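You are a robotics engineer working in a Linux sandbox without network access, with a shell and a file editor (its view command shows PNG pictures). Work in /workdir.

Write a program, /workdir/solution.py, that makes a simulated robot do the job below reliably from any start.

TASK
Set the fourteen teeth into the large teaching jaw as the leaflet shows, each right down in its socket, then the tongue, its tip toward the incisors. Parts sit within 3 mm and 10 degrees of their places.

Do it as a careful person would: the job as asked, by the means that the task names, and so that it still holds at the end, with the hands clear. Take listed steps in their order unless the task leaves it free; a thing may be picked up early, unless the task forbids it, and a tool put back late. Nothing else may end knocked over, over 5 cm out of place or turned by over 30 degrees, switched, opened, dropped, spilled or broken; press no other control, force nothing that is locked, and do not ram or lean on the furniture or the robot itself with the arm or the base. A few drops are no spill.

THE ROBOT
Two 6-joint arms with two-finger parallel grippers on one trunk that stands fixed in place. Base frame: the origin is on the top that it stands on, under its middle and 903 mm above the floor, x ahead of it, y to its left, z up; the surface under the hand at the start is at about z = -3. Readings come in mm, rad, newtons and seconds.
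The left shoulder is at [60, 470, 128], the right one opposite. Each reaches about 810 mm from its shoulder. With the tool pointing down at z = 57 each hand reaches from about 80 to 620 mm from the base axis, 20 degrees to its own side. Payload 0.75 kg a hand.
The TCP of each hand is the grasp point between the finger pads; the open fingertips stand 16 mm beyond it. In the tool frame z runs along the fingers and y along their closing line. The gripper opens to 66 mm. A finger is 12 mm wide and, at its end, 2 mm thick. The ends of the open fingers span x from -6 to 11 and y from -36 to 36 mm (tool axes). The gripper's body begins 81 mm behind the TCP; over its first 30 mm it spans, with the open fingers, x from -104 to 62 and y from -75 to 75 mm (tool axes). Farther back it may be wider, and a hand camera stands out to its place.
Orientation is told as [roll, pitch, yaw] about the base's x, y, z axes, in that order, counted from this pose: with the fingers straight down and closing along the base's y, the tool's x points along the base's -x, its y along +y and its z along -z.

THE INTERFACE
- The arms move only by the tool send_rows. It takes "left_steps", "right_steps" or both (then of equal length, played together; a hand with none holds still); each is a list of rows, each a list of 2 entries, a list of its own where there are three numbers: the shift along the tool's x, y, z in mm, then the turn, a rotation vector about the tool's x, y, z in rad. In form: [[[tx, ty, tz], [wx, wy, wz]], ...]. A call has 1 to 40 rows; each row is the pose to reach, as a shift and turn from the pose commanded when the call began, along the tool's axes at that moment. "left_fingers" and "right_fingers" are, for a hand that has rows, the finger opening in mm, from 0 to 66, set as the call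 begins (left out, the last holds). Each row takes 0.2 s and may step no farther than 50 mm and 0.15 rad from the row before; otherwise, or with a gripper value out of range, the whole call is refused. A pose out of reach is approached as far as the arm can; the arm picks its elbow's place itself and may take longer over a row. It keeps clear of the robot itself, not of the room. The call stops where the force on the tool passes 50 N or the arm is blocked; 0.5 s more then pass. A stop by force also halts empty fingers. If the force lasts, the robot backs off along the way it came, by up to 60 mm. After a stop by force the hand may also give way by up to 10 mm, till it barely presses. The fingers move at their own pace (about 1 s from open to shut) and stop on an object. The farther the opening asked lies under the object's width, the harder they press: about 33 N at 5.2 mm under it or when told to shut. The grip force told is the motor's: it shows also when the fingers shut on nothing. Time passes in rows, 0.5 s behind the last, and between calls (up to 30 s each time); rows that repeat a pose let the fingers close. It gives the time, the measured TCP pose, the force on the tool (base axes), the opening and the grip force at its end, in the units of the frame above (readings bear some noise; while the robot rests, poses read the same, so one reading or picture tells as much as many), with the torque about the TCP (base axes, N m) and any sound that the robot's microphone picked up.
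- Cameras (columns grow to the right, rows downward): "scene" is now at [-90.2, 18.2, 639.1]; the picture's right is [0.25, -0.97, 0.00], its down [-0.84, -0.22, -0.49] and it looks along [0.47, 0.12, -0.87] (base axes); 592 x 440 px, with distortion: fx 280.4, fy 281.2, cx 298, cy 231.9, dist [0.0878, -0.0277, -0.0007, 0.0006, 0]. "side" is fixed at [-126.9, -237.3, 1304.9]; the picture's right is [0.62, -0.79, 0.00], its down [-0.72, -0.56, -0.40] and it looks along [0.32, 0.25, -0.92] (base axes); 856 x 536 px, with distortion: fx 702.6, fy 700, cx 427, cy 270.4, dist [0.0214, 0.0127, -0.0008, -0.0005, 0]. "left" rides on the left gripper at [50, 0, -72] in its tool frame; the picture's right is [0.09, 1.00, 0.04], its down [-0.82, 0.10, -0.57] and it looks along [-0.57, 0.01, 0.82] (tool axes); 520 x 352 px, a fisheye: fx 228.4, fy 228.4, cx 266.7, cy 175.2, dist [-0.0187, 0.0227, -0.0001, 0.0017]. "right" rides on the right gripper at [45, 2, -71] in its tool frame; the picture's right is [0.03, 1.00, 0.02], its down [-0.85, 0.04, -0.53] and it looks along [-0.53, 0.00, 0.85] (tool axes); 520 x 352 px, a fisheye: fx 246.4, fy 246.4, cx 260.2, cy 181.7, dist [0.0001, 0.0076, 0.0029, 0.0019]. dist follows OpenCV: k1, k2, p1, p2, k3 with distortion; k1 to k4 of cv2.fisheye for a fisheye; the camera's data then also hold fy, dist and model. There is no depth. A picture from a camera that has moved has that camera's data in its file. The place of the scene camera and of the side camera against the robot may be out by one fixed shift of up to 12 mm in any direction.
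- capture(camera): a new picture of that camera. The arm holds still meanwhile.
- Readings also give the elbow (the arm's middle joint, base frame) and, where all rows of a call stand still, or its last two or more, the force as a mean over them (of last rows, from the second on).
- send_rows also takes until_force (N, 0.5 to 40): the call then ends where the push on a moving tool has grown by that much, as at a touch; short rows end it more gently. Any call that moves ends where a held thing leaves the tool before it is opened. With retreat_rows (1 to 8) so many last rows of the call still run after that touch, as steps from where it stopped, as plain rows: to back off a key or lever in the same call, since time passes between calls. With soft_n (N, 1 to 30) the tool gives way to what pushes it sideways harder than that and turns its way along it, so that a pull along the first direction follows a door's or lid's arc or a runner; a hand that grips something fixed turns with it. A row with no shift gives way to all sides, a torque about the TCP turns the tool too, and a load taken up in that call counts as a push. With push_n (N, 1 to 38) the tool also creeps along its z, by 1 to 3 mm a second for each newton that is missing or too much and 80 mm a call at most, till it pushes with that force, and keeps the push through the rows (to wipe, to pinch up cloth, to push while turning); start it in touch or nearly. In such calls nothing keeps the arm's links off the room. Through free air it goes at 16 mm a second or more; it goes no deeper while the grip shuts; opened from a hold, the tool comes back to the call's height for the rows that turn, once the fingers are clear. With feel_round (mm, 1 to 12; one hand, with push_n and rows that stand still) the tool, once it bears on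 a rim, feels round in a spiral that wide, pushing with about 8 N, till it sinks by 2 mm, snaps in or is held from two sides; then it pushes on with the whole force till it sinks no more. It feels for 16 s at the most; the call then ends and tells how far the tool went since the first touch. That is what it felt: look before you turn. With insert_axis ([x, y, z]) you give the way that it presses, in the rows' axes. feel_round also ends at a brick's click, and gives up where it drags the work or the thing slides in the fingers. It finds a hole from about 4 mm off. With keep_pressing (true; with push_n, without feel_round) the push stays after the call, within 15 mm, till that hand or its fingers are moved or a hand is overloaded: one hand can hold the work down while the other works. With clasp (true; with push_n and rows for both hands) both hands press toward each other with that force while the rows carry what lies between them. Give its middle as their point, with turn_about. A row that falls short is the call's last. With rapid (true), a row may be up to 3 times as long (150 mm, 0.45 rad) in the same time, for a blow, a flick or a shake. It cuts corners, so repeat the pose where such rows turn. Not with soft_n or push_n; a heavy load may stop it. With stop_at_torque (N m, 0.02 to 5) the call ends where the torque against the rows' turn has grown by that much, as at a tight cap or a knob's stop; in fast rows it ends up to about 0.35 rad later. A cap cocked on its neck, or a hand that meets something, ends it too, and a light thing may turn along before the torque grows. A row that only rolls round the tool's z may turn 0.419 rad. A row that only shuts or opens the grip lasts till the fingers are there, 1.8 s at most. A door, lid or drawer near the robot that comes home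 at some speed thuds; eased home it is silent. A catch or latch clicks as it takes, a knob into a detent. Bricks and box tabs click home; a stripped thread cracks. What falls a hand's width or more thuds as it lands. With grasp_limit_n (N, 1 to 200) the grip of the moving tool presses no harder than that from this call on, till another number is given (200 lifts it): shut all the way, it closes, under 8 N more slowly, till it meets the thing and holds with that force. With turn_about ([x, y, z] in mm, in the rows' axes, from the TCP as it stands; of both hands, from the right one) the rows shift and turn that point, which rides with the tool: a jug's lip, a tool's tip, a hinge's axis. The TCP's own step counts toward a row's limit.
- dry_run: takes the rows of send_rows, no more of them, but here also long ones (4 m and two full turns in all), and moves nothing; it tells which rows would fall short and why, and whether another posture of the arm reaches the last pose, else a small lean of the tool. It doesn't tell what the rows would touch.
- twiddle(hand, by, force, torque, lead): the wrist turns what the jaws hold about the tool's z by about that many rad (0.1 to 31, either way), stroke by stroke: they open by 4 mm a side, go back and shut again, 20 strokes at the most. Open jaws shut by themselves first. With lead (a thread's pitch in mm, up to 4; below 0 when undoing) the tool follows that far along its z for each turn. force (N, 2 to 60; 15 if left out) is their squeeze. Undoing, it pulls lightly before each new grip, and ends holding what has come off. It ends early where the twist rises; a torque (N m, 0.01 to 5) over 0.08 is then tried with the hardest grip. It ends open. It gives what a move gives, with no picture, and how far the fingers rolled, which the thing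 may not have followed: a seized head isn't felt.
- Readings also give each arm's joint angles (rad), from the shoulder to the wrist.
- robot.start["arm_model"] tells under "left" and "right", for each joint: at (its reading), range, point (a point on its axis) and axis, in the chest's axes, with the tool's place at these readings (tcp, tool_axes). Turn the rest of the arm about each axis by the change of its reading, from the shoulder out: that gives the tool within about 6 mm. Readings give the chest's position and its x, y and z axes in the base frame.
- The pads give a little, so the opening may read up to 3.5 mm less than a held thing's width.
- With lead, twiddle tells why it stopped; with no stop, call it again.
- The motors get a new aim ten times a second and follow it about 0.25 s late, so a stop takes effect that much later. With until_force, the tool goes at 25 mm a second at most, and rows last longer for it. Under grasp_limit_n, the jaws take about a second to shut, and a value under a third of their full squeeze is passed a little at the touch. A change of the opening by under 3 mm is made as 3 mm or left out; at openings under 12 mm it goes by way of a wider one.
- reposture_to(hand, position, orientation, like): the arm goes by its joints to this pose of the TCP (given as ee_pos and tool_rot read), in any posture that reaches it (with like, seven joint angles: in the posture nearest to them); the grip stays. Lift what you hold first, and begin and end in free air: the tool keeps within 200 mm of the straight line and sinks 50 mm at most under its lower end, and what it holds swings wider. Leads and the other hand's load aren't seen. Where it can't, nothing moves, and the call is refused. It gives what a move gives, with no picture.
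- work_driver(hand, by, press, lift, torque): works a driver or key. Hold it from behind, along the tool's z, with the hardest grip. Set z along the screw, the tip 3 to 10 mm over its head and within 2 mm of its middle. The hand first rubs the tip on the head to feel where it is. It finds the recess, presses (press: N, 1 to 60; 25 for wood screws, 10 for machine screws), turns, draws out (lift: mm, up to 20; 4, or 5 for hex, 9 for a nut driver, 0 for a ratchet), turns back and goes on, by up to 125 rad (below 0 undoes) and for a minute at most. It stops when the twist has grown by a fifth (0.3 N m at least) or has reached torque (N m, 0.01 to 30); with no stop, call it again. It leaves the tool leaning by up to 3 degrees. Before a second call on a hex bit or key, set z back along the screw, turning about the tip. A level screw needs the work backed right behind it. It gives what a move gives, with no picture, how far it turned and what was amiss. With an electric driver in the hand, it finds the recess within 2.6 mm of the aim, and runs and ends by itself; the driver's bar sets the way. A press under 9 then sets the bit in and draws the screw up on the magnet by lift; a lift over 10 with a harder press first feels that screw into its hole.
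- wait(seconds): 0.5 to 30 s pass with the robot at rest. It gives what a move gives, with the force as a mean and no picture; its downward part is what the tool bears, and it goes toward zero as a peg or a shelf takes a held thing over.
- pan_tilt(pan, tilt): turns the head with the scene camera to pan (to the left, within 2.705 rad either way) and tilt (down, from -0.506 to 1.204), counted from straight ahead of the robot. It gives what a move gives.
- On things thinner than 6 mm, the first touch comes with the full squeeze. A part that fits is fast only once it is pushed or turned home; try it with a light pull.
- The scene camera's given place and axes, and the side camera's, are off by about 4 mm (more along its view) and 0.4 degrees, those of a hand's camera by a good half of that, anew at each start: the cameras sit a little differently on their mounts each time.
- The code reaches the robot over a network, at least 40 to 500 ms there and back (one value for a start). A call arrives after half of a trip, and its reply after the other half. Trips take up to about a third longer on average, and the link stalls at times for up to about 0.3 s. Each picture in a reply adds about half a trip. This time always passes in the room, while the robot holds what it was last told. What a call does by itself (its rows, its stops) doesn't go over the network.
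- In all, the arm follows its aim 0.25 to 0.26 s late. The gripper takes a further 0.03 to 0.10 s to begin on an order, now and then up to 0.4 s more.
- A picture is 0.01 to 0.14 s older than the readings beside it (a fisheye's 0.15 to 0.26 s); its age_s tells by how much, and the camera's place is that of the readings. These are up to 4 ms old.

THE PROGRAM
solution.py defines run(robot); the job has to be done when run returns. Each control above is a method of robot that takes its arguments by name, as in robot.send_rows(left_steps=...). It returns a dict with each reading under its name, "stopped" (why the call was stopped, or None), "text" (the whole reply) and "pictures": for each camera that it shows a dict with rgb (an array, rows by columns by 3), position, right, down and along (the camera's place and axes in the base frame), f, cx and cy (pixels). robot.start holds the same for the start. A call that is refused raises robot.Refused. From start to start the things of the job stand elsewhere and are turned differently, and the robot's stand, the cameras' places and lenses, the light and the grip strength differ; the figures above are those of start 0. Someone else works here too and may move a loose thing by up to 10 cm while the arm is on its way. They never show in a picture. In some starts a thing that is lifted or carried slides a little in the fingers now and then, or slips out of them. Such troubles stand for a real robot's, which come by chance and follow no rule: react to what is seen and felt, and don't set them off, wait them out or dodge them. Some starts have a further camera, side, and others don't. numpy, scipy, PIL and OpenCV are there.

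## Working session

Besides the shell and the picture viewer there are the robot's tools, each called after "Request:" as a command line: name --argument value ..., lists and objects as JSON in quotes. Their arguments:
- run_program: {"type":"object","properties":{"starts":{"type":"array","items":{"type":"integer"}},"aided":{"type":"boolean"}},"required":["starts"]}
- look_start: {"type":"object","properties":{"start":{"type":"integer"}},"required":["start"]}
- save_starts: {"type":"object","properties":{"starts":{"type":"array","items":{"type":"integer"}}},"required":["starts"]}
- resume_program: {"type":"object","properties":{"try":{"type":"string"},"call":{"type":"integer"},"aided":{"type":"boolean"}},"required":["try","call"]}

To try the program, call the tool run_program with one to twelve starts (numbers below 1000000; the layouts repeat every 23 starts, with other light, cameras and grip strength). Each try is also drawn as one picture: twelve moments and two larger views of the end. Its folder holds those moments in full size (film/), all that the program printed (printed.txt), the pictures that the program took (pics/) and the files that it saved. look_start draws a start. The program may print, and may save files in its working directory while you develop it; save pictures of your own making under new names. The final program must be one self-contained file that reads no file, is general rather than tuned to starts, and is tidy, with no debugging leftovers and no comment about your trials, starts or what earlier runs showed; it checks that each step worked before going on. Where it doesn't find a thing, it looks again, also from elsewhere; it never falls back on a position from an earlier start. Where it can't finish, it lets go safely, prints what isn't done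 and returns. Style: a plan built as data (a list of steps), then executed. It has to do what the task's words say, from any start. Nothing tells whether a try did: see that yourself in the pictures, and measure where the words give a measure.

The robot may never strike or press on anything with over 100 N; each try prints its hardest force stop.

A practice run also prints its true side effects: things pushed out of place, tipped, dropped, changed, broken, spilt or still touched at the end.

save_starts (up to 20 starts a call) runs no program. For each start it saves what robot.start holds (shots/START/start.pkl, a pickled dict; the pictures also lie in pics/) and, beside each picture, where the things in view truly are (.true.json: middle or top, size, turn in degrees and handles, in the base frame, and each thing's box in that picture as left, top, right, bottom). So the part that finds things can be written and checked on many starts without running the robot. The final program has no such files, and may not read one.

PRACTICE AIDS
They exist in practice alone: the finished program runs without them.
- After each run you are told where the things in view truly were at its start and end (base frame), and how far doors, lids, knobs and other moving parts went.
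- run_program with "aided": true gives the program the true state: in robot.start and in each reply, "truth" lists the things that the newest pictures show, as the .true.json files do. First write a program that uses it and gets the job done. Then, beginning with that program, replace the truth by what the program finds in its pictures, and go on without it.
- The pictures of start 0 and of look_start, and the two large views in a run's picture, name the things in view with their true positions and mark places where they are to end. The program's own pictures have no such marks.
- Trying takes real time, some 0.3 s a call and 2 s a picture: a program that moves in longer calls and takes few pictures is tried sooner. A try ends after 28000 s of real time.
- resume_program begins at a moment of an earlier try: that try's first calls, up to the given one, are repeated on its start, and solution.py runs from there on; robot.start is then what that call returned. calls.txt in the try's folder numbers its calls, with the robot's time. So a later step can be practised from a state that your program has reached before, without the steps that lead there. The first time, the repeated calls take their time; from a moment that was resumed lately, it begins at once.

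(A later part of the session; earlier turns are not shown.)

View /workdir/v/a.png

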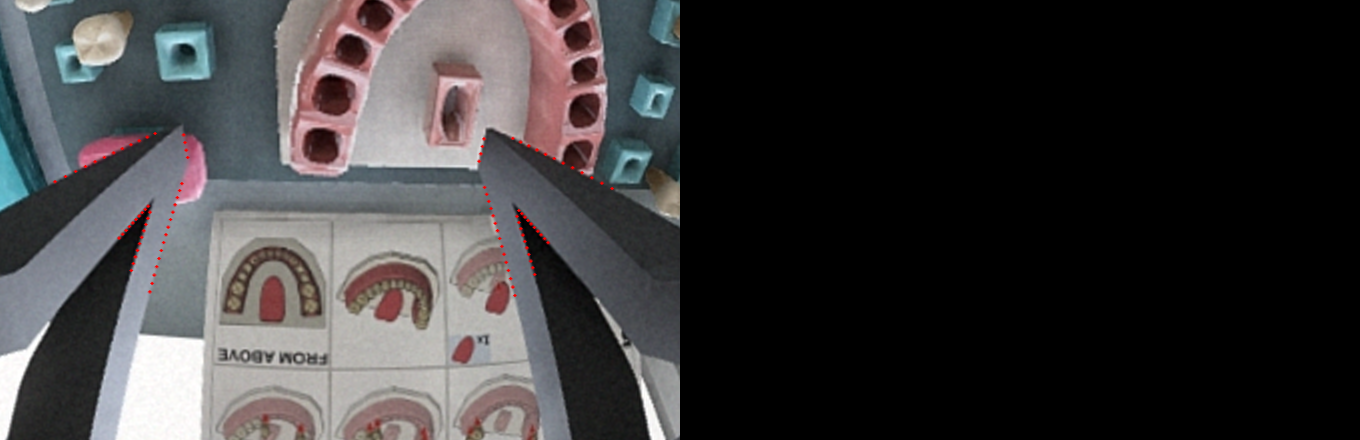

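```bash
cd /workdir && grep -v "confirm\|track\|inspect\|jaw moved" runs/024_start33/notes.txt | sed -E 's/(stock [0-9]+ [0-9]+).*(.{30})$/\1 ..\2/' | cut -c1-110 | awk '$1>=615' | grep -v "hitch\|replanned" | head -120
```

```text
632 entered [0.0 0.8 7.9|0 -0 -0] 14.00
636 pressed [-0.0 0.9 4.2|0 -0 0] 18.10
642 left [-0.2 -0.2 -0.1|1 1 -0]
642 == inc(170 -46 47 t1 m0.00) right y tilt 10.00 to seat [-25.7 -57.1 27.7|0 0 154] 3.68
650 closed 2.06 12.60 13.94
667 entered [0.0 -1.2 22.4|-0 0 0] 29.80
671 pressed [0.5 -0.8 5.6|-0 -0 0] 16.70
677 left [0.3 -0.6 -0.4|1 -0 -0]
690 stock 6 15 ...00) can(64 -115 10 t83 m0.82)
690 == can(64 -115 10 t83 m0.82) right x tilt 80.00 to table [262.5 -209.4 -4.2|45 -90 -107] 22.15
705 closed 3.63 18.90 20.32
716 left [-5.3 -0.8 -1.2|1 -5 -0]
716 == can(228 -172 2 t83 m0.00) right x tilt 50.00 to holder [170.2 -101.1 3.0|-0 -0 -90] 12.61
730 FAILED
739 stock 4 15 ...00) can(227 -172 1 t84 m0.78)
739 == can(227 -172 1 t84 m0.78) right level tilt 60.00 to holder [170.2 -101.1 3.0|0 0 180] 16.76
753 FAILED
762 stock 4 15 ...00) can(227 -172 1 t84 m0.79)
762 == can(227 -172 1 t84 m0.79) right level tilt 50.00 to holder [170.2 -101.1 3.0|0 0 0] 16.66
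777 FAILED
786 stock 4 15 ...00) can(228 -172 2 t83 m0.79)
786 == can(228 -172 2 t83 m0.79) right x tilt 60.00 to holder [170.2 -101.1 3.0|0 0 90] 15.72
802 FAILED
811 stock 4 15 ...00) can(227 -172 1 t84 m0.78)
811 == can(227 -172 1 t84 m0.78) right level tilt 50.00 to holder [170.2 -101.1 3.0|0 0 0] 16.69
826 FAILED
835 stock 4 15 ...00) can(228 -172 1 t83 m0.78)
835 == can(228 -172 1 t83 m0.78) right x tilt 60.00 to holder [170.2 -101.1 3.0|0 0 90] 14.82
847 STOPPED send_rows stopped in row 2 (right hand): the force on the tool passed its limit at 50 N (the readi
849 FAILED
859 stock 4 15 ...00) can(228 -172 1 t83 m0.79)
859 == can(228 -172 1 t83 m0.79) right x tilt 60.00 to holder [170.2 -101.1 3.0|0 0 90] 16.54
867 STOPPED send_rows stopped in row 2 (right hand): the force on the tool passed its limit at 50 N (the readi
869 FAILED
879 stock 4 15 ...00) can(227 -172 1 t84 m0.79)
879 == can(227 -172 1 t84 m0.79) right level tilt 60.00 to holder [170.2 -101.1 3.0|0 0 0] 17.98
898 FAILED
907 stock 4 15 ...00) can(227 -172 1 t83 m0.78)
907 == can(227 -172 1 t83 m0.78) right level tilt 60.00 to holder [170.2 -101.1 3.0|0 0 0] 18.10
920 STOPPED send_rows stopped in row 2 (right hand): the force on the tool passed its limit at 53 N (the readi
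922 FAILED
932 stock 4 15 ...00) can(228 -172 1 t83 m0.78)
932 == can(228 -172 1 t83 m0.78) right level tilt 50.00 to holder [170.2 -101.1 3.0|0 0 0] 19.45
948 FAILED
957 stock 4 15 ...00) can(228 -172 1 t83 m0.80)
957 == can(228 -172 1 t83 m0.80) right level tilt 50.00 to holder [170.2 -101.1 3.0|0 0 0] 16.93
972 FAILED
981 stock 4 15 ...00) can(227 -172 1 t84 m0.79)
994 stock 6 15 ...00) can(227 -172 1 t84 m0.79)
994 == can(227 -172 1 t84 m0.79) right x tilt 60.00 to holder [170.2 -101.1 3.0|0 0 90] 15.50
1010 FAILED
1019 stock 4 14 ...00) can(227 -172 1 t84 m0.79)
1054 stock 20 15 ..m0.79) ton(213 86 30 t3 m0.68)
1054 == can(227 -172 1 t83 m0.79) right x tilt 60.00 to holder [170.2 -101.1 3.0|-0 -0 -90] 14.87
1070 FAILED
1079 stock 4 15 ...68) can(228 -172 1 t83 m0.79)
1079 == can(228 -172 1 t83 m0.79) right x tilt 60.00 to holder [170.2 -101.1 3.0|-0 -0 -90] 15.40
1096 FAILED
1105 stock 4 15 ...68) can(227 -172 1 t83 m0.79)
1105 == can(227 -172 1 t83 m0.79) right x tilt 60.00 to holder [170.2 -101.1 3.0|0 0 90] 14.05
1120 FAILED
1129 stock 4 15 ...68) can(228 -172 1 t83 m0.77)
1129 == can(228 -172 1 t83 m0.77) right level tilt 50.00 to holder [170.2 -101.1 3.0|0 0 180] 16.94
1144 closed 7.74 18.90 20.56
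1159 entered [10.1 5.4 13.9|1 -2 -1] 14.00
1176 entered [3.3 -1.1 16.1|0 -1 -1] 14.00
1191 entered [2.5 -0.7 16.4|1 -1 -1] 14.00
1202 left [-0.1 0.7 1.5|-1 1 -4]
1202 == can(184 -167 3 t83 m0.00) right x tilt 50.00 to holder [170.2 -101.1 3.0|0 0 90] 14.14
1217 FAILED
1226 stock 4 15 ...68) can(184 -166 1 t83 m0.80)
1226 == can(184 -166 1 t83 m0.80) right x tilt 60.00 to holder [170.2 -101.1 3.0|0 0 90] 15.04
1241 FAILED
1250 stock 4 15 ...68) can(184 -166 1 t83 m0.79)
1250 == can(184 -166 1 t83 m0.79) right x tilt 60.00 to holder [170.2 -101.1 3.0|-0 -0 -90] 16.84
1260 STOPPED send_rows stopped in row 2 (right hand): the force on the tool passed its limit at 54 N (the read
1262 FAILED
1272 stock 4 15 ...68) can(184 -166 1 t83 m0.79)
1272 == can(184 -166 1 t83 m0.79) right x tilt 60.00 to holder [170.2 -101.1 3.0|0 0 90] 14.49
1287 FAILED
1296 stock 4 15 ...68) can(184 -166 2 t83 m0.79)
1296 == can(184 -166 2 t83 m0.79) right x tilt 60.00 to holder [170.2 -101.1 3.0|-0 -0 -90] 13.82
1307 STOPPED send_rows stopped in row 2 (right hand): the force on the tool passed its limit at 52 N (the read
1309 FAILED
1319 stock 4 15 ...68) can(184 -166 1 t83 m0.82)
1319 == can(184 -166 1 t83 m0.82) right x tilt 50.00 to holder [170.2 -101.1 3.0|0 0 90] 15.44
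1334 closed 7.08 18.90 20.31
1361 entered [-0.6 0.6 4.8|-0 1 -0] 14.00
1365 pressed [0.2 3.3 -0.5|1 0 -0] 17.20
1371 left [-0.1 0.2 0.1|-0 -0 -1]
1371 == can(170 -101 55 t0 m0.87) right y tilt -10.00 to seat [43.0 -46.6 20.8|-0 -0 -139] 4.72
1382 closed 2.90 15.10 16.53
1390 entered [0.4 -1.0 24.4|0 0 0] 36.70
1394 pressed [0.7 -1.0 6.5|-1 -0 0] 21.50
1405 entered [1.4 -1.4 28.8|-0 -0 0] 36.70
1409 pressed [0.9 -1.3 7.4|-1 -0 -0] 18.90
1426 entered [1.8 -0.0 28.0|0 -0 0] 36.70
1430 pressed [0.5 -1.8 7.6|-1 -0 0] 19.40
1437 entered [0.3 0.2 25.2|0 0 -0] 36.70
1441 pressed [0.7 -0.8 7.6|-1 -0 0] 18.40
1447 entered [0.1 0.7 27.6|0 0 -0] 36.70
1451 pressed [0.6 -0.2 7.0|-0 -0 0] 19.40
1457 entered [-0.2 -0.1 28.0|0 -0 0] 36.70
1461 pressed [0.2 -0.2 7.3|-0 0 0] 19.30
1465 FAILED
1474 stock 4 15 ..m0.68) can(43 -47 73 t0 m0.00)
1488 stock 6 15 ..m0.68) can(43 -46 73 t1 m0.00)
1488 == ton(213 86 30 t5 m0.68) right y tilt 10.00 to seat [1.4 37.6 17.7|-0 -0 -91] 2.85
1496 closed 1.52 51.70 53.02
1505 entered [0.8 0.6 7.2|-0 -0 -0] 16.80
1509 pressed [-0.5 -1.4 -1.1|-1 0 0] 11.00
1515 left [-0.5 0.2 -0.2|2 -1 -1]
1528 stock 6 15 ..m0.72) can(43 -46 73 t0 m0.00)
```

```bash
cd /workdir && ls && ls dev | head -100 && wc -l src/*.py && cat dev/mk.py
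```

```text
dev
pics
runs
shots
solution.py
src
start0
summ.py
v
b2.py
bb.py
brief.py
cam.py
ed.py
ed2.py
ex1.py
ex2.py
ex3.py
ex4.py
exbase.py
fake.py
hh.py
kin.py
kit0.py
log.py
mk.py
mont.py
plot.py
push.py
rp.py
snap.py
sol_017.py
sol_018.py
sol_020.py
sol_022.py
sol_023.py
sol_024.py
sol_025.py
sol_026.py
sol_027.py
src_012
src_016
src_017
src_018
stress.py
t1.py
t10.py
t11.py
t12.py
t13.py
t14.py
t15.py
t16.py
t17.py
t18.py
t19.py
t2.py
t20.py
t21.py
t22.py
t23.py
t24.py
t25.py
t26.py
t27.py
t28.py
t29.py
t3.py
t30.py
t31.py
t32.py
t33.py
t34.py
t35.py
t36.py
t37.py
t38.py
t39.py
t4.py
t40.py
t41.py
t42.py
t43.py
t5.py
t6.py
t7.py
t8.py
t9.py
track.py
truth.py
x1.py
x2.py
x3.py
x4.py
  149 src/a_geometry.py
  100 src/b_camera.py
  333 src/c_kit.py
   89 src/d_gripper.py
   70 src/e_parts.py
  292 src/f_seeing.py
  171 src/g_motion.py
  299 src/h_bench.py
  190 src/i_planner.py
  297 src/j_job.py
 1990 total
import glob,sys
def source(extra=()): return ''.join(open(f).read() for f in sorted(glob.glob('/workdir/src/*.py')))+''.join(open(f).read() for f in extra)
def load(extra=()):
    import types; m=types.ModuleType('sol'); sys.modules['sol']=m; open('/tmp/sol.py','w').write(source(extra)); exec(compile(source(extra),'/tmp/sol.py','exec'),m.__dict__); return m
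if __name__=='__main__':
    import re; s=source(sys.argv[1:])
    if len(sys.argv)==1: s=re.sub(r'(?m)^ +note\(.*\n','',s); assert 'note(' not in s
    open('/workdir/solution.py','w').write(s)
```

```bash
cd /workdir && cat src/j_job.py
```

```text
# ------------------------------------------------------------------------------ the job

GRIP_FORCE = 25.0
PAD_GIVE = 1.3  # by which the opening reads less than a held part's width


def present_grip(arm):
    return Grip(arm.hand, inverse(arm.in_hand), (arm.opening + PAD_GIVE) / arm.calibration.scale)


class Job(Bench):
    """The steps of the plan."""

    def __init__(self, robot):
        super().__init__(robot)
        self.random = np.random.default_rng(0)
        self.setbacks = 0  # grows with each move that fills no seat

    def easiest(self, planners):
        """The easiest of the planners' moves, if any; after setbacks, others get a chance too."""
        moves = [planner.best_move(self.random.uniform(0, min(self.setbacks, 4), len(planner.grips)))
                 for planner in planners]
        return min((move for move in moves if np.isfinite(move.cost)), key=lambda move: move.cost, default=None)

    def some_rough_grips(self, part):
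        return Planner(self, part, rough_grips(part)).sample(80)

    def advance(self, parts, goals, roughly=False):
        """A move that brings one of the parts nearer to one of the goals."""
        planners = [Planner(self, part, crown_grips(part) + (self.some_rough_grips(part) if roughly else []))
                    for part in parts]
        for planner in planners:
            planner.aim_at(goals)
        for relays, good_enough in ((holder_places, 7), (table_places, 22)):
            move = self.easiest(planners)
            if move and move.cost < good_enough:
                return move
            for planner in planners:
                planner.allow(relays(planner.part))
        return self.easiest(planners)

    def clear_away(self, parts):
        """A move that lays one of the parts on the bare table, unless it lies there already."""
        planners = []
        for part in parts:
            laid = np.linalg.norm(SPOTS - carry(part.pose, 30 * UP)[:2], axis=1).min() < 12 and part.pose[2, 2] > 0
            if not laid:
                planners.append(Planner(self, part, self.some_rough_grips(part)))
                planners[-1].aim_at(table_places(part))
        return self.easiest(planners)

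    def next_move(self, kind):
        """A move that brings a part of this kind on, or else frees it or its seat."""
        goals, loose = seat_places(self.open_seats([kind]), self.kit), self.loose_parts()
        wanted = [part for part in loose if part.kind == kind]
        if not (wanted and goals):
            return None
        mouths = np.array([goal.pose[:3, 3] + UP * goal.depth for goal in goals])
        middles = np.array([part.middle for part in wanted])
        return (self.advance(wanted, goals)
                or self.clear_away([part for part in loose if part.distance(mouths).min() < 35])
                or self.advance(wanted, goals, roughly=True)
                or self.clear_away([part for part in loose if part.distance(middles).min() < 50]))

    def take(self, arm, part, grip):
        """Grasps and lifts a part; False if it isn't where it was, or the fingers didn't get it."""
        scale, obstacles = self.calibration.scale, self.obstacles(without=part)

        def goal(back=0.0):
            tool = part.pose @ grip.tool
            return shifted(tool, way_out(tool) * back)

        opening = max(np.minimum(grip.width * scale + 2 * grip.gap + np.array([6, 3, 0]), OPEN),
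                      key=lambda opening: min(obstacles.clearance(carry(goal(4), finger_points(opening) / scale)), 3))
        if not (self.travel(arm, self.above(arm, goal(38), opening), opening)
                and self.confirm(part, [self.look(arm)])):
            return False
        arm.glide(goal(30))
        arm.settle(goal(30), (1.5, 1.5, 5))
        if not (arm.glide(goal(), 7) and self.confirm(part, [self.look(arm)]) and arm.settle(goal(), 1.3)):
            arm.back_out()
            return False
        arm.set_fingers(0, grasp_limit_n=GRIP_FORCE)
        note("closed", np.linalg.norm(carry(arm.tool, FINGERTIP) - carry(goal(), FINGERTIP)), arm.opening, grip.width * scale)
        if abs(arm.opening + PAD_GIVE - grip.width * scale) < 2.5 + 0.1 * grip.width:
            in_hand = inverse(arm.tool) @ part.pose
            arm.load, arm.in_hand = part, shifted(in_hand, -Y_AXIS * carry(in_hand @ grip.tool, PAD))
        else:
            arm.set_fingers(opening)
        arm.back_out()
        return arm.still_holds()

    def inspect(self, arm):
        """Measures how the held part sits in the fingers, with both hands' cameras; False if it can't be made out."""
        part, others, side = arm.load, self.besides(arm.load), SIDE[arm.hand]
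        spot = max((np.array([side * x, -180, 75]) for x in (50, 110, -10, 170)), key=lambda spot: min(
            [60] + [other.distance(spot * [1, 1, 0] + [[0, 0, 0], [side * 130, 0, 0]]).min() for other in others]))
        axes = tool_axes(-np.pi / 2, 0)
        helper, q = self.vantage([other for other in self.arms.values() if other is not arm],
                                 spot - 15 * UP, 90 + 90 * side, 25, 230)
        if not (helper and self.travel(arm, self.calibration.joints(arm.hand, frame(axes, spot - axes @ PAD)))
                and self.fly(helper, q, OPEN)):
            return False
        sights = [(view, free_of(view, others)) for view in (self.look(arm), self.look(helper))]
        for swings, slides, spins in (([0], [0], (0, -18, 18)), (range(-90, 91, 15), (-4, 0, 4), [0])):
            guesses = []
            for swing, x, z, spin in product(swings, slides, slides, spins):
                slip = frame(rot(Y_AXIS * np.radians(swing)), PAD + (x, 0, z)) @ frame(origin=-PAD)
                in_hand = slip @ arm.in_hand @ frame(rot(UP * np.radians(spin)))
                guess = Part(part.kind, arm.tool @ in_hand)
                share, _ = fit(guess, sights, play_in(in_hand, (2, 0.5, 2), (3, 8, 3)), (8, 5, 3, 2, 2))
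                guesses.append(replace(guess, match=share - abs(swing) / 1000 - abs(spin) / 400))
            best = max(guesses, key=lambda guess: guess.match)
            note("inspect", best.match, frame(origin=-PAD) @ inverse(arm.tool) @ best.pose @ inverse(arm.in_hand) @ frame(origin=PAD))
            if best.match > 0.65:
                break
        if best.match > 0.45:
            arm.in_hand = inverse(arm.tool) @ best.pose
        return best.match > 0.45

    def sits_still(self, arm):
        """Whether the hand's camera shows the held part where it is thought to be in the fingers."""
        view = self.look(arm)
        seen = Part(arm.load.kind, arm.tool @ arm.in_hand)
        before = seen.points()
        share, count = fit(seen, [(view, free_of(view, self.besides(arm.load)))],
                           play_in(arm.in_hand, (0.5, 0.3, 1), 1), (7, 5, 3, 2, 2))
        note("track", share, count, np.linalg.norm(seen.points() - before, axis=1).max())
        if count < 15:
            return True
        if share < max(0.38, arm.load.match - 0.22) or np.linalg.norm(seen.points() - before, axis=1).max() > 2.5:
            return False
        arm.in_hand, arm.load.match = inverse(arm.tool) @ seen.pose, share
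        return True

    def place_on_table(self, arm):
        """Where the held part can be laid down, if anywhere."""
        planner = Planner(self, arm.load, [], present_grip(arm))
        planner.aim_at(table_places(Part(arm.load.kind, frame(TOOL_DOWN) @ arm.in_hand)))
        move = self.easiest([planner])
        return move and move.place

    def reconsider(self, arm, place):
        """The place for the held part: the planned one if the grip still suits it, else another hole, if any."""
        part = arm.load
        planner = Planner(self, part, crown_grips(part), present_grip(arm))
        planner.aim_at([place])
        if not self.easiest([planner]):
            note("replanned")
            planner.aim_at(seat_places(self.open_seats([part.kind]), self.kit))
            planner.allow(holder_places(part))
        move = self.easiest([planner])
        return move and move.place

    def lower(self, arm, place, by_touch=False):
        """Brings the held part down into a place; False as soon as anything isn't as expected."""
        def goal(height):
            return arm.tool_for(place.pose, height)

        def height():
            return (arm.tool @ arm.in_hand)[2, 3] - place.pose[2, 3]

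        def steady():
            return (self.sits_still(arm) or by_touch) and arm.still_holds()

        if not self.travel(arm, self.above(arm, goal(place.depth + 32), arm.opening)):
            return False
        self.look(arm)
        arm.load.match = 0.0
        if not self.kit.jaw_known:
            return False
        if place.sort == "table":
            return arm.glide(goal(5), 8) and arm.glide(goal(1), 4, in_air=False)
        if not (arm.glide(goal(place.depth + 7), 8) and steady()
                and arm.settle(goal(place.depth + 4), (1.2, 1.2, 4), arm.in_hand[:3, 3])):
            return False
        entered = any(arm.glide(goal(place.depth - 8), 4, in_air=False) and height() < place.depth - 4
                      for _ in range(2))
        note("entered", inverse(place.pose) @ arm.tool @ arm.in_hand, place.depth - 1)
        if not (entered and steady()):
            return False
        pressed = all(arm.glide(goal(-push), 5, in_air=False) for push in (0, 2.5, 5))
        note("pressed", inverse(place.pose) @ arm.tool @ arm.in_hand, arm.reply[arm.hand + "_contact_force"][2])
        return pressed and height() < 6  # the fingertips may meet the rim first; then it drops the rest

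    def deliver(self, arm, place, unsure):
        """Puts the held part down, trying anew after a hitch; gives the place where it is then."""
        for attempt in range(6):
            if not self.kit.jaw_known:
                motion = self.find_jaw([arm])
                place = replace(place, pose=motion @ place.pose) if place.sort == "seat" else place
            if place.depth and (unsure or attempt):
                made_out = attempt < 3 and self.inspect(arm)
                if not arm.still_holds():
                    break
                place = made_out and self.reconsider(arm, place) or self.place_on_table(arm) or place
            if self.lower(arm, place, by_touch=attempt > 1):
                return place
            note("hitch")
            if not arm.still_holds():
                break
            arm.back_out(35)
        return None

    def let_go(self, arm):
        arm.set_fingers(arm.opening + PAD_GIVE + 5)
        arm.load = None
        arm.back_out()

    def make(self, move):
        """Makes a move and looks at its outcome; if it fails, finds out where the parts are now."""
        part, arm = move.part, self.arms[move.grip.hand]
        note("==", move.part, arm.hand, "xy"[int(abs(move.grip.tool[1, 1]) > .7)] if not move.grip.doubt else "level" if move.grip.doubt < 9 else "rough", "tilt", np.degrees(np.arctan2(-move.grip.tool[2, 0], -move.grip.tool[2, 2])), "to", move.place.sort, move.place.pose, move.cost)
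        unsure = part.pose[2, 2] < 0.99 or move.place.sort == "holder"
        place = self.take(arm, part, move.grip) and self.deliver(arm, move.place, unsure)
        self.let_go(arm) if arm.load else arm.back_out()
        if place:
            part.pose = place.pose
            views = [self.look(arm)]
            azimuth = np.degrees(np.arctan2(*(views[0].eye - part.middle)[1::-1]))
            views += self.look_at([arm], part.middle, [azimuth + 70 * SIDE[arm.hand] * np.sign(arm.q[5])], 52, 170)
            if self.confirm(part, views, 2, 2, 4):
                note("left", inverse(place.pose @ frame(origin=MIDDLES[part.kind])) @ part.pose @ frame(origin=MIDDLES[part.kind]))
                return True
        note("FAILED")
        self.parts.remove(part)
        self.search(arm, part.middle if place else arm.tool[:3, 3])
        return False

    def set_parts(self, *kinds):
        """Fills the seats of these kinds, one kind after the other."""
        for kind in kinds:
            for _ in range(8 + 4 * len(self.open_seats([kind]))):
                if not self.kit.jaw_known:
                    self.find_jaw(self.arms.values())
                move = self.next_move(kind)
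                if not move:
                    break
                open_before = len(self.open_seats())
                self.setbacks += 0.3 if self.make(move) else 1
                if len(self.open_seats()) < open_before:
                    self.setbacks = 0
        return not self.open_seats(kinds)

    def make_sure(self, *kinds):
        """Looks the jaw over, and sets anew whatever of these kinds doesn't sit right."""
        for turn in (0, 40, -40):
            self.findable = len(SEATS)
            self.complete_stock(self.tour(ROUND_THE_JAW, turn, shifted(self.kit.jaw, 65 * UP)))
            if not self.open_seats(kinds):
                break
            self.set_parts(*kinds)
        return not self.open_seats(kinds)

    def stand_back(self):
        """Lays down whatever is still held, and takes both hands away."""
        for arm in self.arms.values():
            if arm.still_holds():
                arm.back_out()
                self.lower(arm, self.place_on_table(arm) or table_places(arm.load)[0])
                self.let_go(arm)
            if self.calibration:
                self.fly(arm, Arm.PARKED)


@dataclass
class Step:
    name: str
    action: Callable  # gives whether it worked
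    kinds: tuple = ()
    vital: bool = True  # if not, a later step makes up for what this one leaves undone


PLAN = [Step("find the mat with the jaw", Job.find_kit),
        Step("find the teeth and the tongue", Job.survey),
        Step("set the molars", Job.set_parts, ("molar",), vital=False),
        Step("set the premolars", Job.set_parts, ("premolar",), vital=False),
        Step("set the canines", Job.set_parts, ("canine",), vital=False),
        Step("set the incisors", Job.set_parts, ("incisor",), vital=False),
        Step("get all teeth right down in their sockets", Job.make_sure, TEETH),
        Step("set the tongue", Job.set_parts, ("tongue",), vital=False),
        Step("get all parts to sit in their places", Job.make_sure, (*TEETH, "tongue"))]


def run(robot):
    job = Job(robot)
    try:
        for step in PLAN:
            if not step.action(job, *step.kinds):
                print("Could not" if step.vital else "Could not yet", step.name)
                if step.vital:
                    break
    except robot.Refused as refusal:
        print("The robot refused a call:", refusal)
    job.stand_back()
    for seat in job.open_seats():
        print("Not in place: the", seat.name)
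```

```bash
cd /workdir && ls runs | tail -30 && ls -la dev/sol_02* solution.py src && cat src/g_motion.py src/h_bench.py
```

```text
017_start18
017_start19
017_start2
017_start21
017_start4
017_start5
017_start8
018_start1
018_start13
018_start16
018_start17
018_start20
018_start22
018_start3
018_start6
018_start7
018_start9
019_start26
019_start30
019_start36
020_start22
021_start17
022_start22
023_start17
024_start25
024_start27
024_start33
024_start37
024_start41
024_start44
-rw-r--r-- 1 agent agent 96430 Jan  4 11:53 dev/sol_020.py
-rw-r--r-- 1 agent agent 96560 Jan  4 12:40 dev/sol_022.py
-rw-r--r-- 1 agent agent 96560 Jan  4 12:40 dev/sol_023.py
-rw-r--r-- 1 agent agent 97329 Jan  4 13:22 dev/sol_024.py
-rw-r--r-- 1 agent agent 96560 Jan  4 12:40 dev/sol_025.py
-rw-r--r-- 1 agent agent 96560 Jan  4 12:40 dev/sol_026.py
-rw-r--r-- 1 agent agent 96560 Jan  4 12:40 dev/sol_027.py
-rw-r--r-- 1 agent agent 97329 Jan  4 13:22 solution.py

src:
total 124
drwxr-xr-x 2 agent agent  4096 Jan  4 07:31 .
drwxr-xr-x 9 agent agent  4096 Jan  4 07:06 ..
-rw-r--r-- 1 agent agent  4901 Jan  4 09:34 a_geometry.py
-rw-r--r-- 1 agent agent  4734 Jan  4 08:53 b_camera.py
-rw-r--r-- 1 agent agent 16498 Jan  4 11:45 c_kit.py
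-rw-r--r-- 1 agent agent  4706 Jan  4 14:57 d_gripper.py
-rw-r--r-- 1 agent agent  3212 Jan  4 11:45 e_parts.py
-rw-r--r-- 1 agent agent 14729 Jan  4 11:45 f_seeing.py
-rw-r--r-- 1 agent agent  7850 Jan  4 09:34 g_motion.py
-rw-r--r-- 1 agent agent 15424 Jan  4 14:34 h_bench.py
-rw-r--r-- 1 agent agent  8759 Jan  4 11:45 i_planner.py
-rw-r--r-- 1 agent agent 14755 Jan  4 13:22 j_job.py
# --------------------------------------------------------------------- obstacles and arms

def raise_to_hull(heights, points):
    """Raises a map of heights to the top of the points' convex hull."""
    low = np.floor(points[:, :2].min(0) - GRID_ORIGIN).astype(int).clip(0)
    high = np.ceil(points[:, :2].max(0) - GRID_ORIGIN).astype(int).clip(0) + 1
    window = heights[low[1]:high[1], low[0]:high[0]]
    cells = np.stack(np.indices(window.shape)[::-1], -1) + low + GRID_ORIGIN
    planes = ConvexHull(points).equations
    level = -(cells @ planes[:, :2].T + planes[:, 3]) / (planes[:, 2] + 1e-9)
    top, bottom = level[..., planes[:, 2] >= 0].min(-1), level[..., planes[:, 2] < 0].max(-1)
    np.maximum(window, np.where(top >= bottom, top, TABLE_Z), out=window, casting="unsafe")


class Obstacles:
    """A map of the heights of all that stands on the table, to keep a hand clear of it."""

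    STEPS = np.array([0, 1, 2, 3, 5, 8, 12, 18])

    def __init__(self, heights, parts=()):
        self.heights = heights.copy()
        for part in parts:
            for piece in PIECES[part.kind]:
                raise_to_hull(self.heights, carry(part.pose, piece))
        discs = (cv2.getStructuringElement(cv2.MORPH_ELLIPSE, (2 * r + 1,) * 2) for r in self.STEPS)
        self.ceilings = np.stack([cv2.dilate(self.heights, disc) + np.float32(r)
                                  for r, disc in zip(self.STEPS, discs)], -1)

    def clearance(self, points):
        """The least room round the points, in steps up to 18 mm; -1 if one is inside something."""
        free = (points[..., 2:] > on_grid(self.ceilings, points)).reshape(-1, len(self.STEPS))
        return np.r_[-1, self.STEPS][free.all(0).sum()]


def way_out(tool):
    """The way up that keeps a part between the open fingers."""
    return unit(UP - tool[:3, 1] * tool[2, 1])


class Arm:
    """Moves one hand to poses of the kit's frame, making up for sag and friction."""

    SAG = np.array([0, 22, 10, 8, 8, 0]) / 1000
    DRAG = np.array([3.8, -5, 8, 2, 1.5, 5.5]) / 1000
    LOAD_DRAG = np.array([0, 22, 0, 3.5, 4, 0]) / 1000
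    PARKED = np.array([0.1, -0.55, 1.85, 0, 1.65, 0])

    def __init__(self, robot, hand):
        self.robot, self.hand, self.reply = robot, hand, robot.start
        self.calibration = None
        self.aim = read_pose(self.reply, hand)  # the pose last commanded
        self.aim_known = False
        self.sense = np.zeros(6)  # the way that each joint turned last
        self.learned_lag = np.zeros((2, 6))
        self.bias = np.eye(4)  # what the last picture added to the calibration
        self.load = None  # the part that it holds
        self.in_hand = np.eye(4)  # that part's pose in the tool frame

    @property
    def q(self):
        return joints_for(self.hand, read_pose(self.reply, self.hand))

    @property
    def opening(self):
        return self.reply[self.hand + "_width"]

    @property
    def tool(self):
        return self.bias @ self.calibration.tool(self.hand, self.q)

    def joints(self, tool):
        return self.calibration.joints(self.hand, inverse(self.bias) @ tool)

    def lag(self, q):
        load = gravity_load(q)
        backward, onward = self.learned_lag
        drag = self.DRAG + self.LOAD_DRAG * abs(load) + (backward - onward) / 2
        return self.SAG * load + (backward + onward) / 2 - self.sense * drag

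    def send(self, aims, fingers=None, **options):
        """Plays commanded poses; False if the robot stopped on the way."""
        poses = [self.aim]
        for aim in aims:
            step = twist_between(poses[-1], aim)
            rows = int(max(np.linalg.norm(step[:3]) / 48, np.linalg.norm(step[3:]) / LEVER / 0.145)) + 1
            poses += [blend(poses[-1], aim, (k + 1) / rows) for k in range(rows)]
        if fingers is not None:
            options[self.hand + "_fingers"] = float(np.clip(fingers, 0, OPEN))
        for first in range(1, len(poses), 40):
            batch = poses[first:first + 40]
            steps = [twist_between(self.aim, pose) for pose in batch]
            options[self.hand + "_steps"] = [[s[:3].tolist(), (s[3:] / LEVER).tolist()] for s in steps]
            self.reply = self.robot.send_rows(**options)
            self.aim = batch[-1]
            if self.reply["stopped"] or abs(self.q - joints_for(self.hand, self.aim)).max() > 0.16:
                self.aim, self.aim_known = forward(self.hand, self.q - self.lag(self.q)), False
                return False
        return True

    def follow(self, path, fingers=None, in_air=True):
        """Takes the joints through a path, one row for each entry."""
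        start = anchor = self.q
        aims = []
        for q in path:
            moves = abs(q - anchor) > 0.002
            self.sense, anchor = np.where(moves, np.sign(q - anchor), self.sense), np.where(moves, q, anchor)
            aims.append(forward(self.hand, q - self.lag(q)))
        done = self.send(aims, fingers)
        if done and in_air:
            miss = np.clip(self.q - path[-1], -0.012, 0.012) * (abs(path[-1] - start) > 0.003)
            self.learned_lag[(self.sense > 0) * 1, np.arange(6)] += 0.2 * miss
        return done

    def anchor(self):
        """In free air, makes the commanded pose known again."""
        if not self.aim_known:
            aim = forward(self.hand, self.q - self.lag(self.q))
            angles = Rotation.from_matrix(aim[:3, :3] @ TOOL_DOWN).as_euler("xyz")
            try:
                self.reply = self.robot.reposture_to(
                    hand=self.hand, position=aim[:3, 3].tolist(), orientation=angles.tolist(),
                    like=self.reply[self.hand + "_joint angles"])
            except self.robot.Refused:
                return
            self.aim, self.aim_known = aim, True

    def sweep(self, waypoints):
        """A path from here through joint waypoints, easing in and out."""
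        knots = np.array([self.q, *waypoints])
        rows = np.r_[0, np.cumsum(np.linalg.norm(np.diff(knots, axis=0) * [15, 15, 11, 6, 8, 7], axis=1))]
        at = rows[-1] * (1 - np.cos(np.linspace(0, np.pi, int(rows[-1] * 1.2) + 3)[1:])) / 2
        return np.stack([np.interp(at, rows, column) for column in knots.T], 1)

    def glide(self, goal, pace=10.0, in_air=True):
        """Moves the tool in a straight line, at about pace mm a row."""
        start = self.tool
        rows = int(np.linalg.norm(twist_between(start, goal)) / pace) + 1
        path = [self.joints(blend(start, goal, (k + 1) / rows)) for k in range(rows)]
        return self.follow(path + path[-1:], in_air=in_air)

    def settle(self, goal, tolerance, point=FINGERTIP):
        """Corrects the tool's pose till a point of it is close to the goal's; False if it stays far off."""
        def miss():
            return np.linalg.norm((carry(self.tool, point) - carry(goal, point)) / tolerance)

        for _ in range(7):
            if miss() <= 1 or not self.glide(goal):
                break
        return miss() < 2.3

    def set_fingers(self, opening, **options):
        """Moving fingers shake the joints loose, so first the arm stops pulling against their friction."""
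        self.sense = np.zeros(6)
        self.send([forward(self.hand, self.q - self.lag(self.q))])
        return self.send([self.aim] * 4, opening, **options)

    def back_out(self, height=40):
        self.glide(shifted(self.tool, way_out(self.tool) * height), 8)

    def still_holds(self):
        if self.load and self.reply.get("stopped"):
            self.reply = self.robot.wait(seconds=1.5)
        if self.opening < 2.5:
            self.load = None
        return self.load is not None

    def tool_for(self, pose, height=0.0):
        """The tool's pose that has the held part so high over this pose."""
        return shifted(pose, UP * height) @ inverse(self.in_hand)


# ------------------------------------------------------------------------ the workbench

# the two scrub tops beside the mat: x range and height
CLOTHS = [((325, 540), 38.0), ((-540, -365), 75.0), ((-540, -430), 145.0)]
# target x and y, azimuth and elevation of the camera in degrees, and distance, for the right hand
SURVEY = [(60, -10, -60, 70, 310), (50, -130, -10, 62, 270), (210, -110, -100, 58, 270),
          (230, -30, -10, 54, 280), (220, -60, 80, 75, 280), (240, 20, 170, 72, 280),
          (210, 100, -90, 72, 270), (40, 120, 0, 64, 270)]
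OUTSKIRTS = [(80, -260, 20, 65, 290), (200, -250, 120, 65, 290), (360, -160, 150, 62, 290),
             (400, 0, 200, 62, 290), (380, 140, -110, 68, 290), (150, 150, -40, 80, 250),
             (0, 20, 30, 80, 240)]
ROUND_THE_JAW = [(0, -40, -70, 50, 210), (50, 10, -10, 55, 210), (0, -20, 50, 68, 210)]
SIGHT_TILT = 18.0  # between the tool's z and the clearest line of sight of its camera
SEAT_Z = {"incisor": 27.7, "canine": 20.8, "premolar": 25.2, "molar": 28.7, "tongue": 17.7}


def tool_axes(azimuth, tilt):
    """Fingers down and the camera toward the azimuth, then the tips swung away from it."""
    return rot(UP * (azimuth + np.pi)) @ rot(-Y_AXIS * tilt) @ TOOL_DOWN


@dataclass(eq=False)
class Seat:
    """Where a part is to end."""

    name: str
    kind: str
    in_jaw: np.ndarray

    def poses(self, kit):
        spins = (0,) if self.kind == "tongue" else (0, np.pi)
        return [kit.jaw @ self.in_jaw @ frame(rot(UP * spin)) for spin in spins]

    def holds(self, part, kit):
        return part.kind == self.kind and any(
            np.linalg.norm(part.middle - carry(pose, MIDDLES[part.kind])) < 2.4
            and np.linalg.norm(rotvec(pose[:3, :3].T @ part.pose[:3, :3])) < np.radians(8)
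            for pose in self.poses(kit))


SEATS = [Seat(f"{'right' if x > 0 else 'left'} {kind} in socket {7 - k // 2} from the front", kind,
              frame(rot(UP * turn), (x, y, SEAT_Z[kind])))
         for k, (kind, x, y, turn, _, _) in enumerate(SOCKETS)]
SEATS.append(Seat("tongue", "tongue", frame(rot(-UP * np.pi / 2), (*POST[:2], SEAT_Z["tongue"]))))


class Bench:
    """The robot and all that it knows about the table."""

    def __init__(self, robot):
        self.robot = robot
        self.arms = {hand: Arm(robot, hand) for hand in SIDE}
        self.calibration = None
        self.kit = Kit()
        self.leaflet = Leaflet()
        self.parts = []
        self.findable = len(SEATS)  # how many parts are worth looking for
        self.neutral = {}  # for a hand, the table's tint in its camera
        self.solid = self.room = self.kit.heights

    def open_seats(self, kinds=tuple(PIECES)):
        return [seat for seat in SEATS
                if seat.kind in kinds and not any(seat.holds(part, self.kit) for part in self.parts)]

    def loose_parts(self):
        return [part for part in self.parts if not any(seat.holds(part, self.kit) for seat in SEATS)]

    def besides(self, *parts):
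        return [other for other in self.parts if other not in parts]

    def map_room(self):
        """Maps the heights of the kit, the leaflet and the robot's feet, and of these with the cloths."""
        y, x = np.indices(GRID_SHAPE) + GRID_ORIGIN[::-1, None, None]
        self.solid, sheet = self.kit.heights.copy(), self.leaflet.sheet()
        raise_to_hull(self.solid, np.vstack([sheet, sheet * [1, 1, 0] + [0, 30, 2 * TABLE_Z]]))
        for foot, radius, top in ((np.zeros(3), 55, 700), (shoulder("left"), 95, 160),
                                  (shoulder("right"), 95, 160)):
            centre = self.calibration.to_kit(frame(origin=foot))[:2, 3]
            self.solid[np.hypot(x - centre[0], y - centre[1]) < radius] = top
        cloths = np.full_like(self.solid, TABLE_Z)
        for (low, high), top in CLOTHS:
            cloths[(x >= low) & (x <= high) & (y > -170) & (y < 190)] = top
        for part in self.parts:  # where a part is seen, the cloth is under it
            beyond = (np.hypot(x - part.middle[0], y - part.middle[1]) - 35).clip(0)
            np.minimum(cloths, part.middle[2] - 12 + beyond, out=cloths, casting="unsafe")
        self.room = np.maximum(self.solid, cloths)

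    def obstacles(self, without=None):
        return Obstacles(self.room, self.besides(without, *(arm.load for arm in self.arms.values())))

    def hand_points(self, arm, opening):
        points = np.vstack([finger_points(opening), BODY_POINTS]) / self.calibration.scale
        return np.vstack([points, carry(arm.in_hand, VERTICES[arm.load.kind][::3])]) if arm.load else points

    def above(self, arm, tool, opening):
        """Joint angles over a pose of the tool, just high enough to be clear of everything."""
        obstacles, points = self.obstacles(), self.hand_points(arm, opening)
        q = self.calibration.joints(arm.hand, tool)
        for _ in range(15):
            if obstacles.clearance(carry(self.calibration.tool(arm.hand, q), points)) < 12:
                q[1] -= 0.015
        return q

    def travel(self, arm, goal, fingers=None):
        """Takes a hand through the air to joint angles, the other one out of its way."""
        for other in self.arms.values():
            if other is not arm and abs(other.q - Arm.PARKED).max() > 0.2:
                self.fly(other, Arm.PARKED)
        return self.fly(arm, goal, fingers)

    def fly(self, arm, goal, fingers=None):
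        arm.anchor()
        arm.bias = np.eye(4)
        obstacles = self.obstacles()
        points = self.hand_points(arm, max(arm.opening, fingers or 0))

        def tightness(path):
            return sum((18 - obstacles.clearance(carry(self.calibration.tool(arm.hand, q), points))) ** 2
                       for q in np.vstack([path, (path[1:] + path[:-1]) / 2]))

        raised = [np.array([0, -lift, 0, 0, 0, 0]) for lift in (0, 0.08, 0.16, 0.28, 0.45)]
        return arm.follow(min((arm.sweep([arm.q + lift, goal + lift, goal]) for lift in raised), key=tightness),
                          fingers)

    def look(self, arm):
        """Takes a picture with a hand's camera and finds out exactly where it was taken from."""
        hand, calibration, kit = arm.hand, self.calibration, self.kit
        view = View(self.robot.capture(camera=hand)["pictures"][hand], kit)
        view.pose = calibration.camera(hand, arm.q)
        mask_hand(view, inverse(calibration.mounts[hand]), arm.opening)
        for holder in filter(lambda holder: holder.load, self.arms.values()):
            holder.load.pose = holder.tool @ holder.in_hand
            if holder is not arm:
                tool = inverse(view.pose) @ holder.tool
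                mask_hand(view, frame(tool[:3, :3], tool[:3, 3] * calibration.scale), holder.opening, BODY)
        free = free_of(view, self.parts)
        share, pose, information = locate(view, free, calibration.doubt(hand, arm.q))
        if share > 0.5:
            calibration.learn(hand, arm.q, pose, information)
        view.hand, view.q, view.measured = hand, arm.q, (pose, information * (share > 0.5))
        view.pose = calibration.fuse(hand, arm.q, *view.measured)
        arm.bias = view.pose @ inverse(calibration.camera(hand, arm.q))
        if hand in self.neutral:
            paint(view, self.neutral[hand])
            kit.jaw_known &= not jaw_has_moved(view, free)
        return view

    def vantage(self, arms, target, azimuth, elevation, distance):
        """An arm and its joint angles for a look at the target, as nearly as asked as can be."""
        obstacles = self.obstacles()
        changes = product(range(-180, 180, 15), (0, -8, 8, -16, 16, -24, -32), (0, 40))
        for turn, rise, back in sorted(changes, key=lambda c: abs(c[0]) / 3 + abs(c[1]) + c[2] / 2):
            axes = tool_axes(np.radians(azimuth + turn), np.radians(90 - SIGHT_TILT - elevation - rise))
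            eye = target - (distance + back) * axes @ rot(-Y_AXIS * np.radians(SIGHT_TILT))[:, 2]
            for arm in arms:
                tool = frame(axes, eye - axes @ self.calibration.mount(arm.hand)[:3, 3])
                q = self.calibration.joints(arm.hand, tool)
                if joint_margin(q) > 0.03 and obstacles.clearance(carry(tool, self.hand_points(arm, OPEN))) >= 18:
                    return arm, q
        return None, None

    def look_at(self, arms, target, azimuths, elevation, distance):
        """Views of a target from these directions, as far as one of the arms gets there."""
        views = []
        for azimuth in azimuths:
            arm, q = self.vantage(arms, np.asarray(target, float), azimuth, elevation, distance)
            if arm:
                self.travel(arm, q, None if arm.load else OPEN)
                views.append(self.look(arm))
        return views

    def tour(self, stops, turn=0, origin=frame(origin=25 * UP)):
        """Views from the stops and from their mirror images; turn shifts their directions."""
        return [view for hand in ("right", "left") for x, y, azimuth, elevation, distance in stops
                for view in self.look_at([self.arms[hand]], carry(origin, (SIDE[hand] * x, y, 0)),
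                                         [90 + SIDE[hand] * (azimuth - 90) + turn], elevation, distance)]

    def find_kit(self):
        """Parks the arms and finds the kit with the head's camera."""
        mounts = {}
        for hand, arm in self.arms.items():
            mounts[hand] = measure_mount(self.robot.start, hand)
            arm.anchor()
            arm.follow(arm.sweep([arm.q + [0, -0.2, 0, 0, 0, 0], Arm.PARKED]), OPEN)
        ahead = frame(rot(-UP * np.pi / 2), (350, 0, 0))
        for pan, tilt in ((0, 1.0), (0.25, 0.9), (-0.25, 0.9)):
            self.robot.pan_tilt(pan=pan, tilt=tilt)
            view = View(self.robot.capture(camera="scene")["pictures"]["scene"], self.kit)
            view.pose = inverse(ahead) @ view.pose
            motion, match = search_plane(view, seen_edges(view, self.kit.edges, view.free), 210, 7)
            if match > 0.17:
                self.calibration = Calibration(ahead @ motion, mounts)
                for arm in self.arms.values():
                    arm.calibration = self.calibration
                self.map_room()
                return True
        return False

    def find_jaw(self, arms):
        """Measures the jaw's place against the mat; gives the motion that it has made."""
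        kit, before = self.kit, self.kit.jaw
        kit.jaw_known = False
        riders = self.besides(*self.loose_parts())
        views = self.look_at(arms, carry(before, 30 * UP), (-140, -40), 75, 320)
        best = (0.4, before)
        for searched in [None] + views:
            kit.place_jaw(before)
            if searched:
                kit.place_jaw(search_plane(searched, seen_edges(searched, kit.jaw_edges, free_of(searched, riders)),
                                           111, 3)[0] @ before)
            moved = [Part(part.kind, kit.jaw @ inverse(before) @ part.pose) for part in riders]
            match = fit_jaw(kit, [(view, free_of(view, moved + self.besides(*riders))) for view in views])
            note("jaw", match, kit.jaw)
            best = max(best, (match, kit.jaw), key=lambda option: option[0])
            if match > 0.65:
                break
        kit.place_jaw(best[1])
        kit.jaw_known, motion = True, kit.jaw @ inverse(before)
        for part in riders:
            part.pose = motion @ part.pose
        self.map_room()
        return motion

    def survey(self):
        """Calibrates the arms and finds the leaflet and the parts."""
        views = self.tour(SURVEY)
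        for hand in SIDE:
            self.neutral[hand] = neutral_tint([view for view in views if view.hand == hand])
        for view in views:
            view.pose = self.calibration.fuse(view.hand, view.q, *view.measured)
            paint(view, self.neutral[view.hand])
        self.leaflet = find_leaflet(views)
        self.map_room()
        self.complete_stock(views)
        return bool(self.parts)

    def confirm(self, part, views, aside=1.5, upward=0.4, degrees=2.0):
        """Refines a part's pose within about this leeway; False if the views show that it isn't there."""
        sights = sights_of(part.middle, views, self.besides(part))
        for rise in (upward, 0.3):  # it can't sink into what it rests on
            seen = Part(part.kind, part.pose)
            leeway = spring(MIDDLES[part.kind], (aside, aside, rise), degrees, part.pose[:3, :3].T)
            share, count = fit(seen, sights, leeway, (7, 5, 3, 2, 2))
            if seen.middle[2] > part.middle[2] - 1:
                break
        moved = np.linalg.norm(seen.middle - part.middle)
        note("confirm", part.kind, len(sights), share, count, moved)
        if share > 0.4 and moved < 3.5 or share > 0.62 and count > 30:
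            part.pose = seen.pose
            return True
        return count < (40 if share > 0.25 else 20)

    def discover(self, views):
        """Adds the missing parts that the views show, in their seats or elsewhere."""
        for seat in self.open_seats():
            part = Part(seat.kind, seat.poses(self.kit)[0])
            if lacking(part.kind, self.parts) > 0 and all(other.distance(part.middle) > 2 for other in self.parts):
                share, _ = fit(part, sights_of(part.middle, views, self.parts),
                               spring(MIDDLES[part.kind], 0.5, 2), (3, 2, 2))
                if share > 0.5:
                    self.parts.append(part)
        if lacking("tongue", self.parts):
            self.parts += find_tongue(views, self.parts, self.solid)
        if sum(lacking(kind, self.parts) for kind in TEETH) > 0:
            jaw_base = carry(self.kit.jaw, [[*corner * 1.02, z] for corner in JAW_BASE for z in (0, BASE_Z)])
            self.parts += find_teeth(views, self.parts, self.solid, [self.leaflet.sheet(), jaw_base])
        self.map_room()
        note("stock", len(views), len(self.parts), *self.parts)

    def take_stock(self, views):
        """Forgets the parts that are gone and adds those seen anew, doubtful ones after a closer look."""
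        known = [part for part in self.parts if self.confirm(part, views)]
        self.parts = list(known)
        self.discover(views)
        doubtful = [part for part in self.loose_parts()
                    if part not in known and part.match < 0.62 or lacking(part.kind, self.parts) < 0]
        for part in doubtful:
            views += self.look_at(self.arms.values(), part.middle, (-90, 20, 160), 50, 180)
        if doubtful:
            self.parts = self.besides(*doubtful)
            self.discover(views)

    def complete_stock(self, views):
        """Takes stock, with more and more pictures as long as parts are missing."""
        if not self.kit.jaw_known:
            self.find_jaw(self.arms.values())
        self.take_stock(views)
        for stops, turn in ((SURVEY, 40), (OUTSKIRTS, 0), (SURVEY, -70)):
            if len(self.parts) < self.findable:
                views += self.tour(stops, turn)
                self.take_stock(views)
        self.findable = len(self.parts)

    def search(self, arm, place):
        """Takes stock round a place where something wasn't as expected."""
        arms = sorted(self.arms.values(), key=lambda other: other is not arm)
        self.complete_stock(self.look_at(arms, (*place[:2], 25), (-90, -10, 90, 190), 60, 240))
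```

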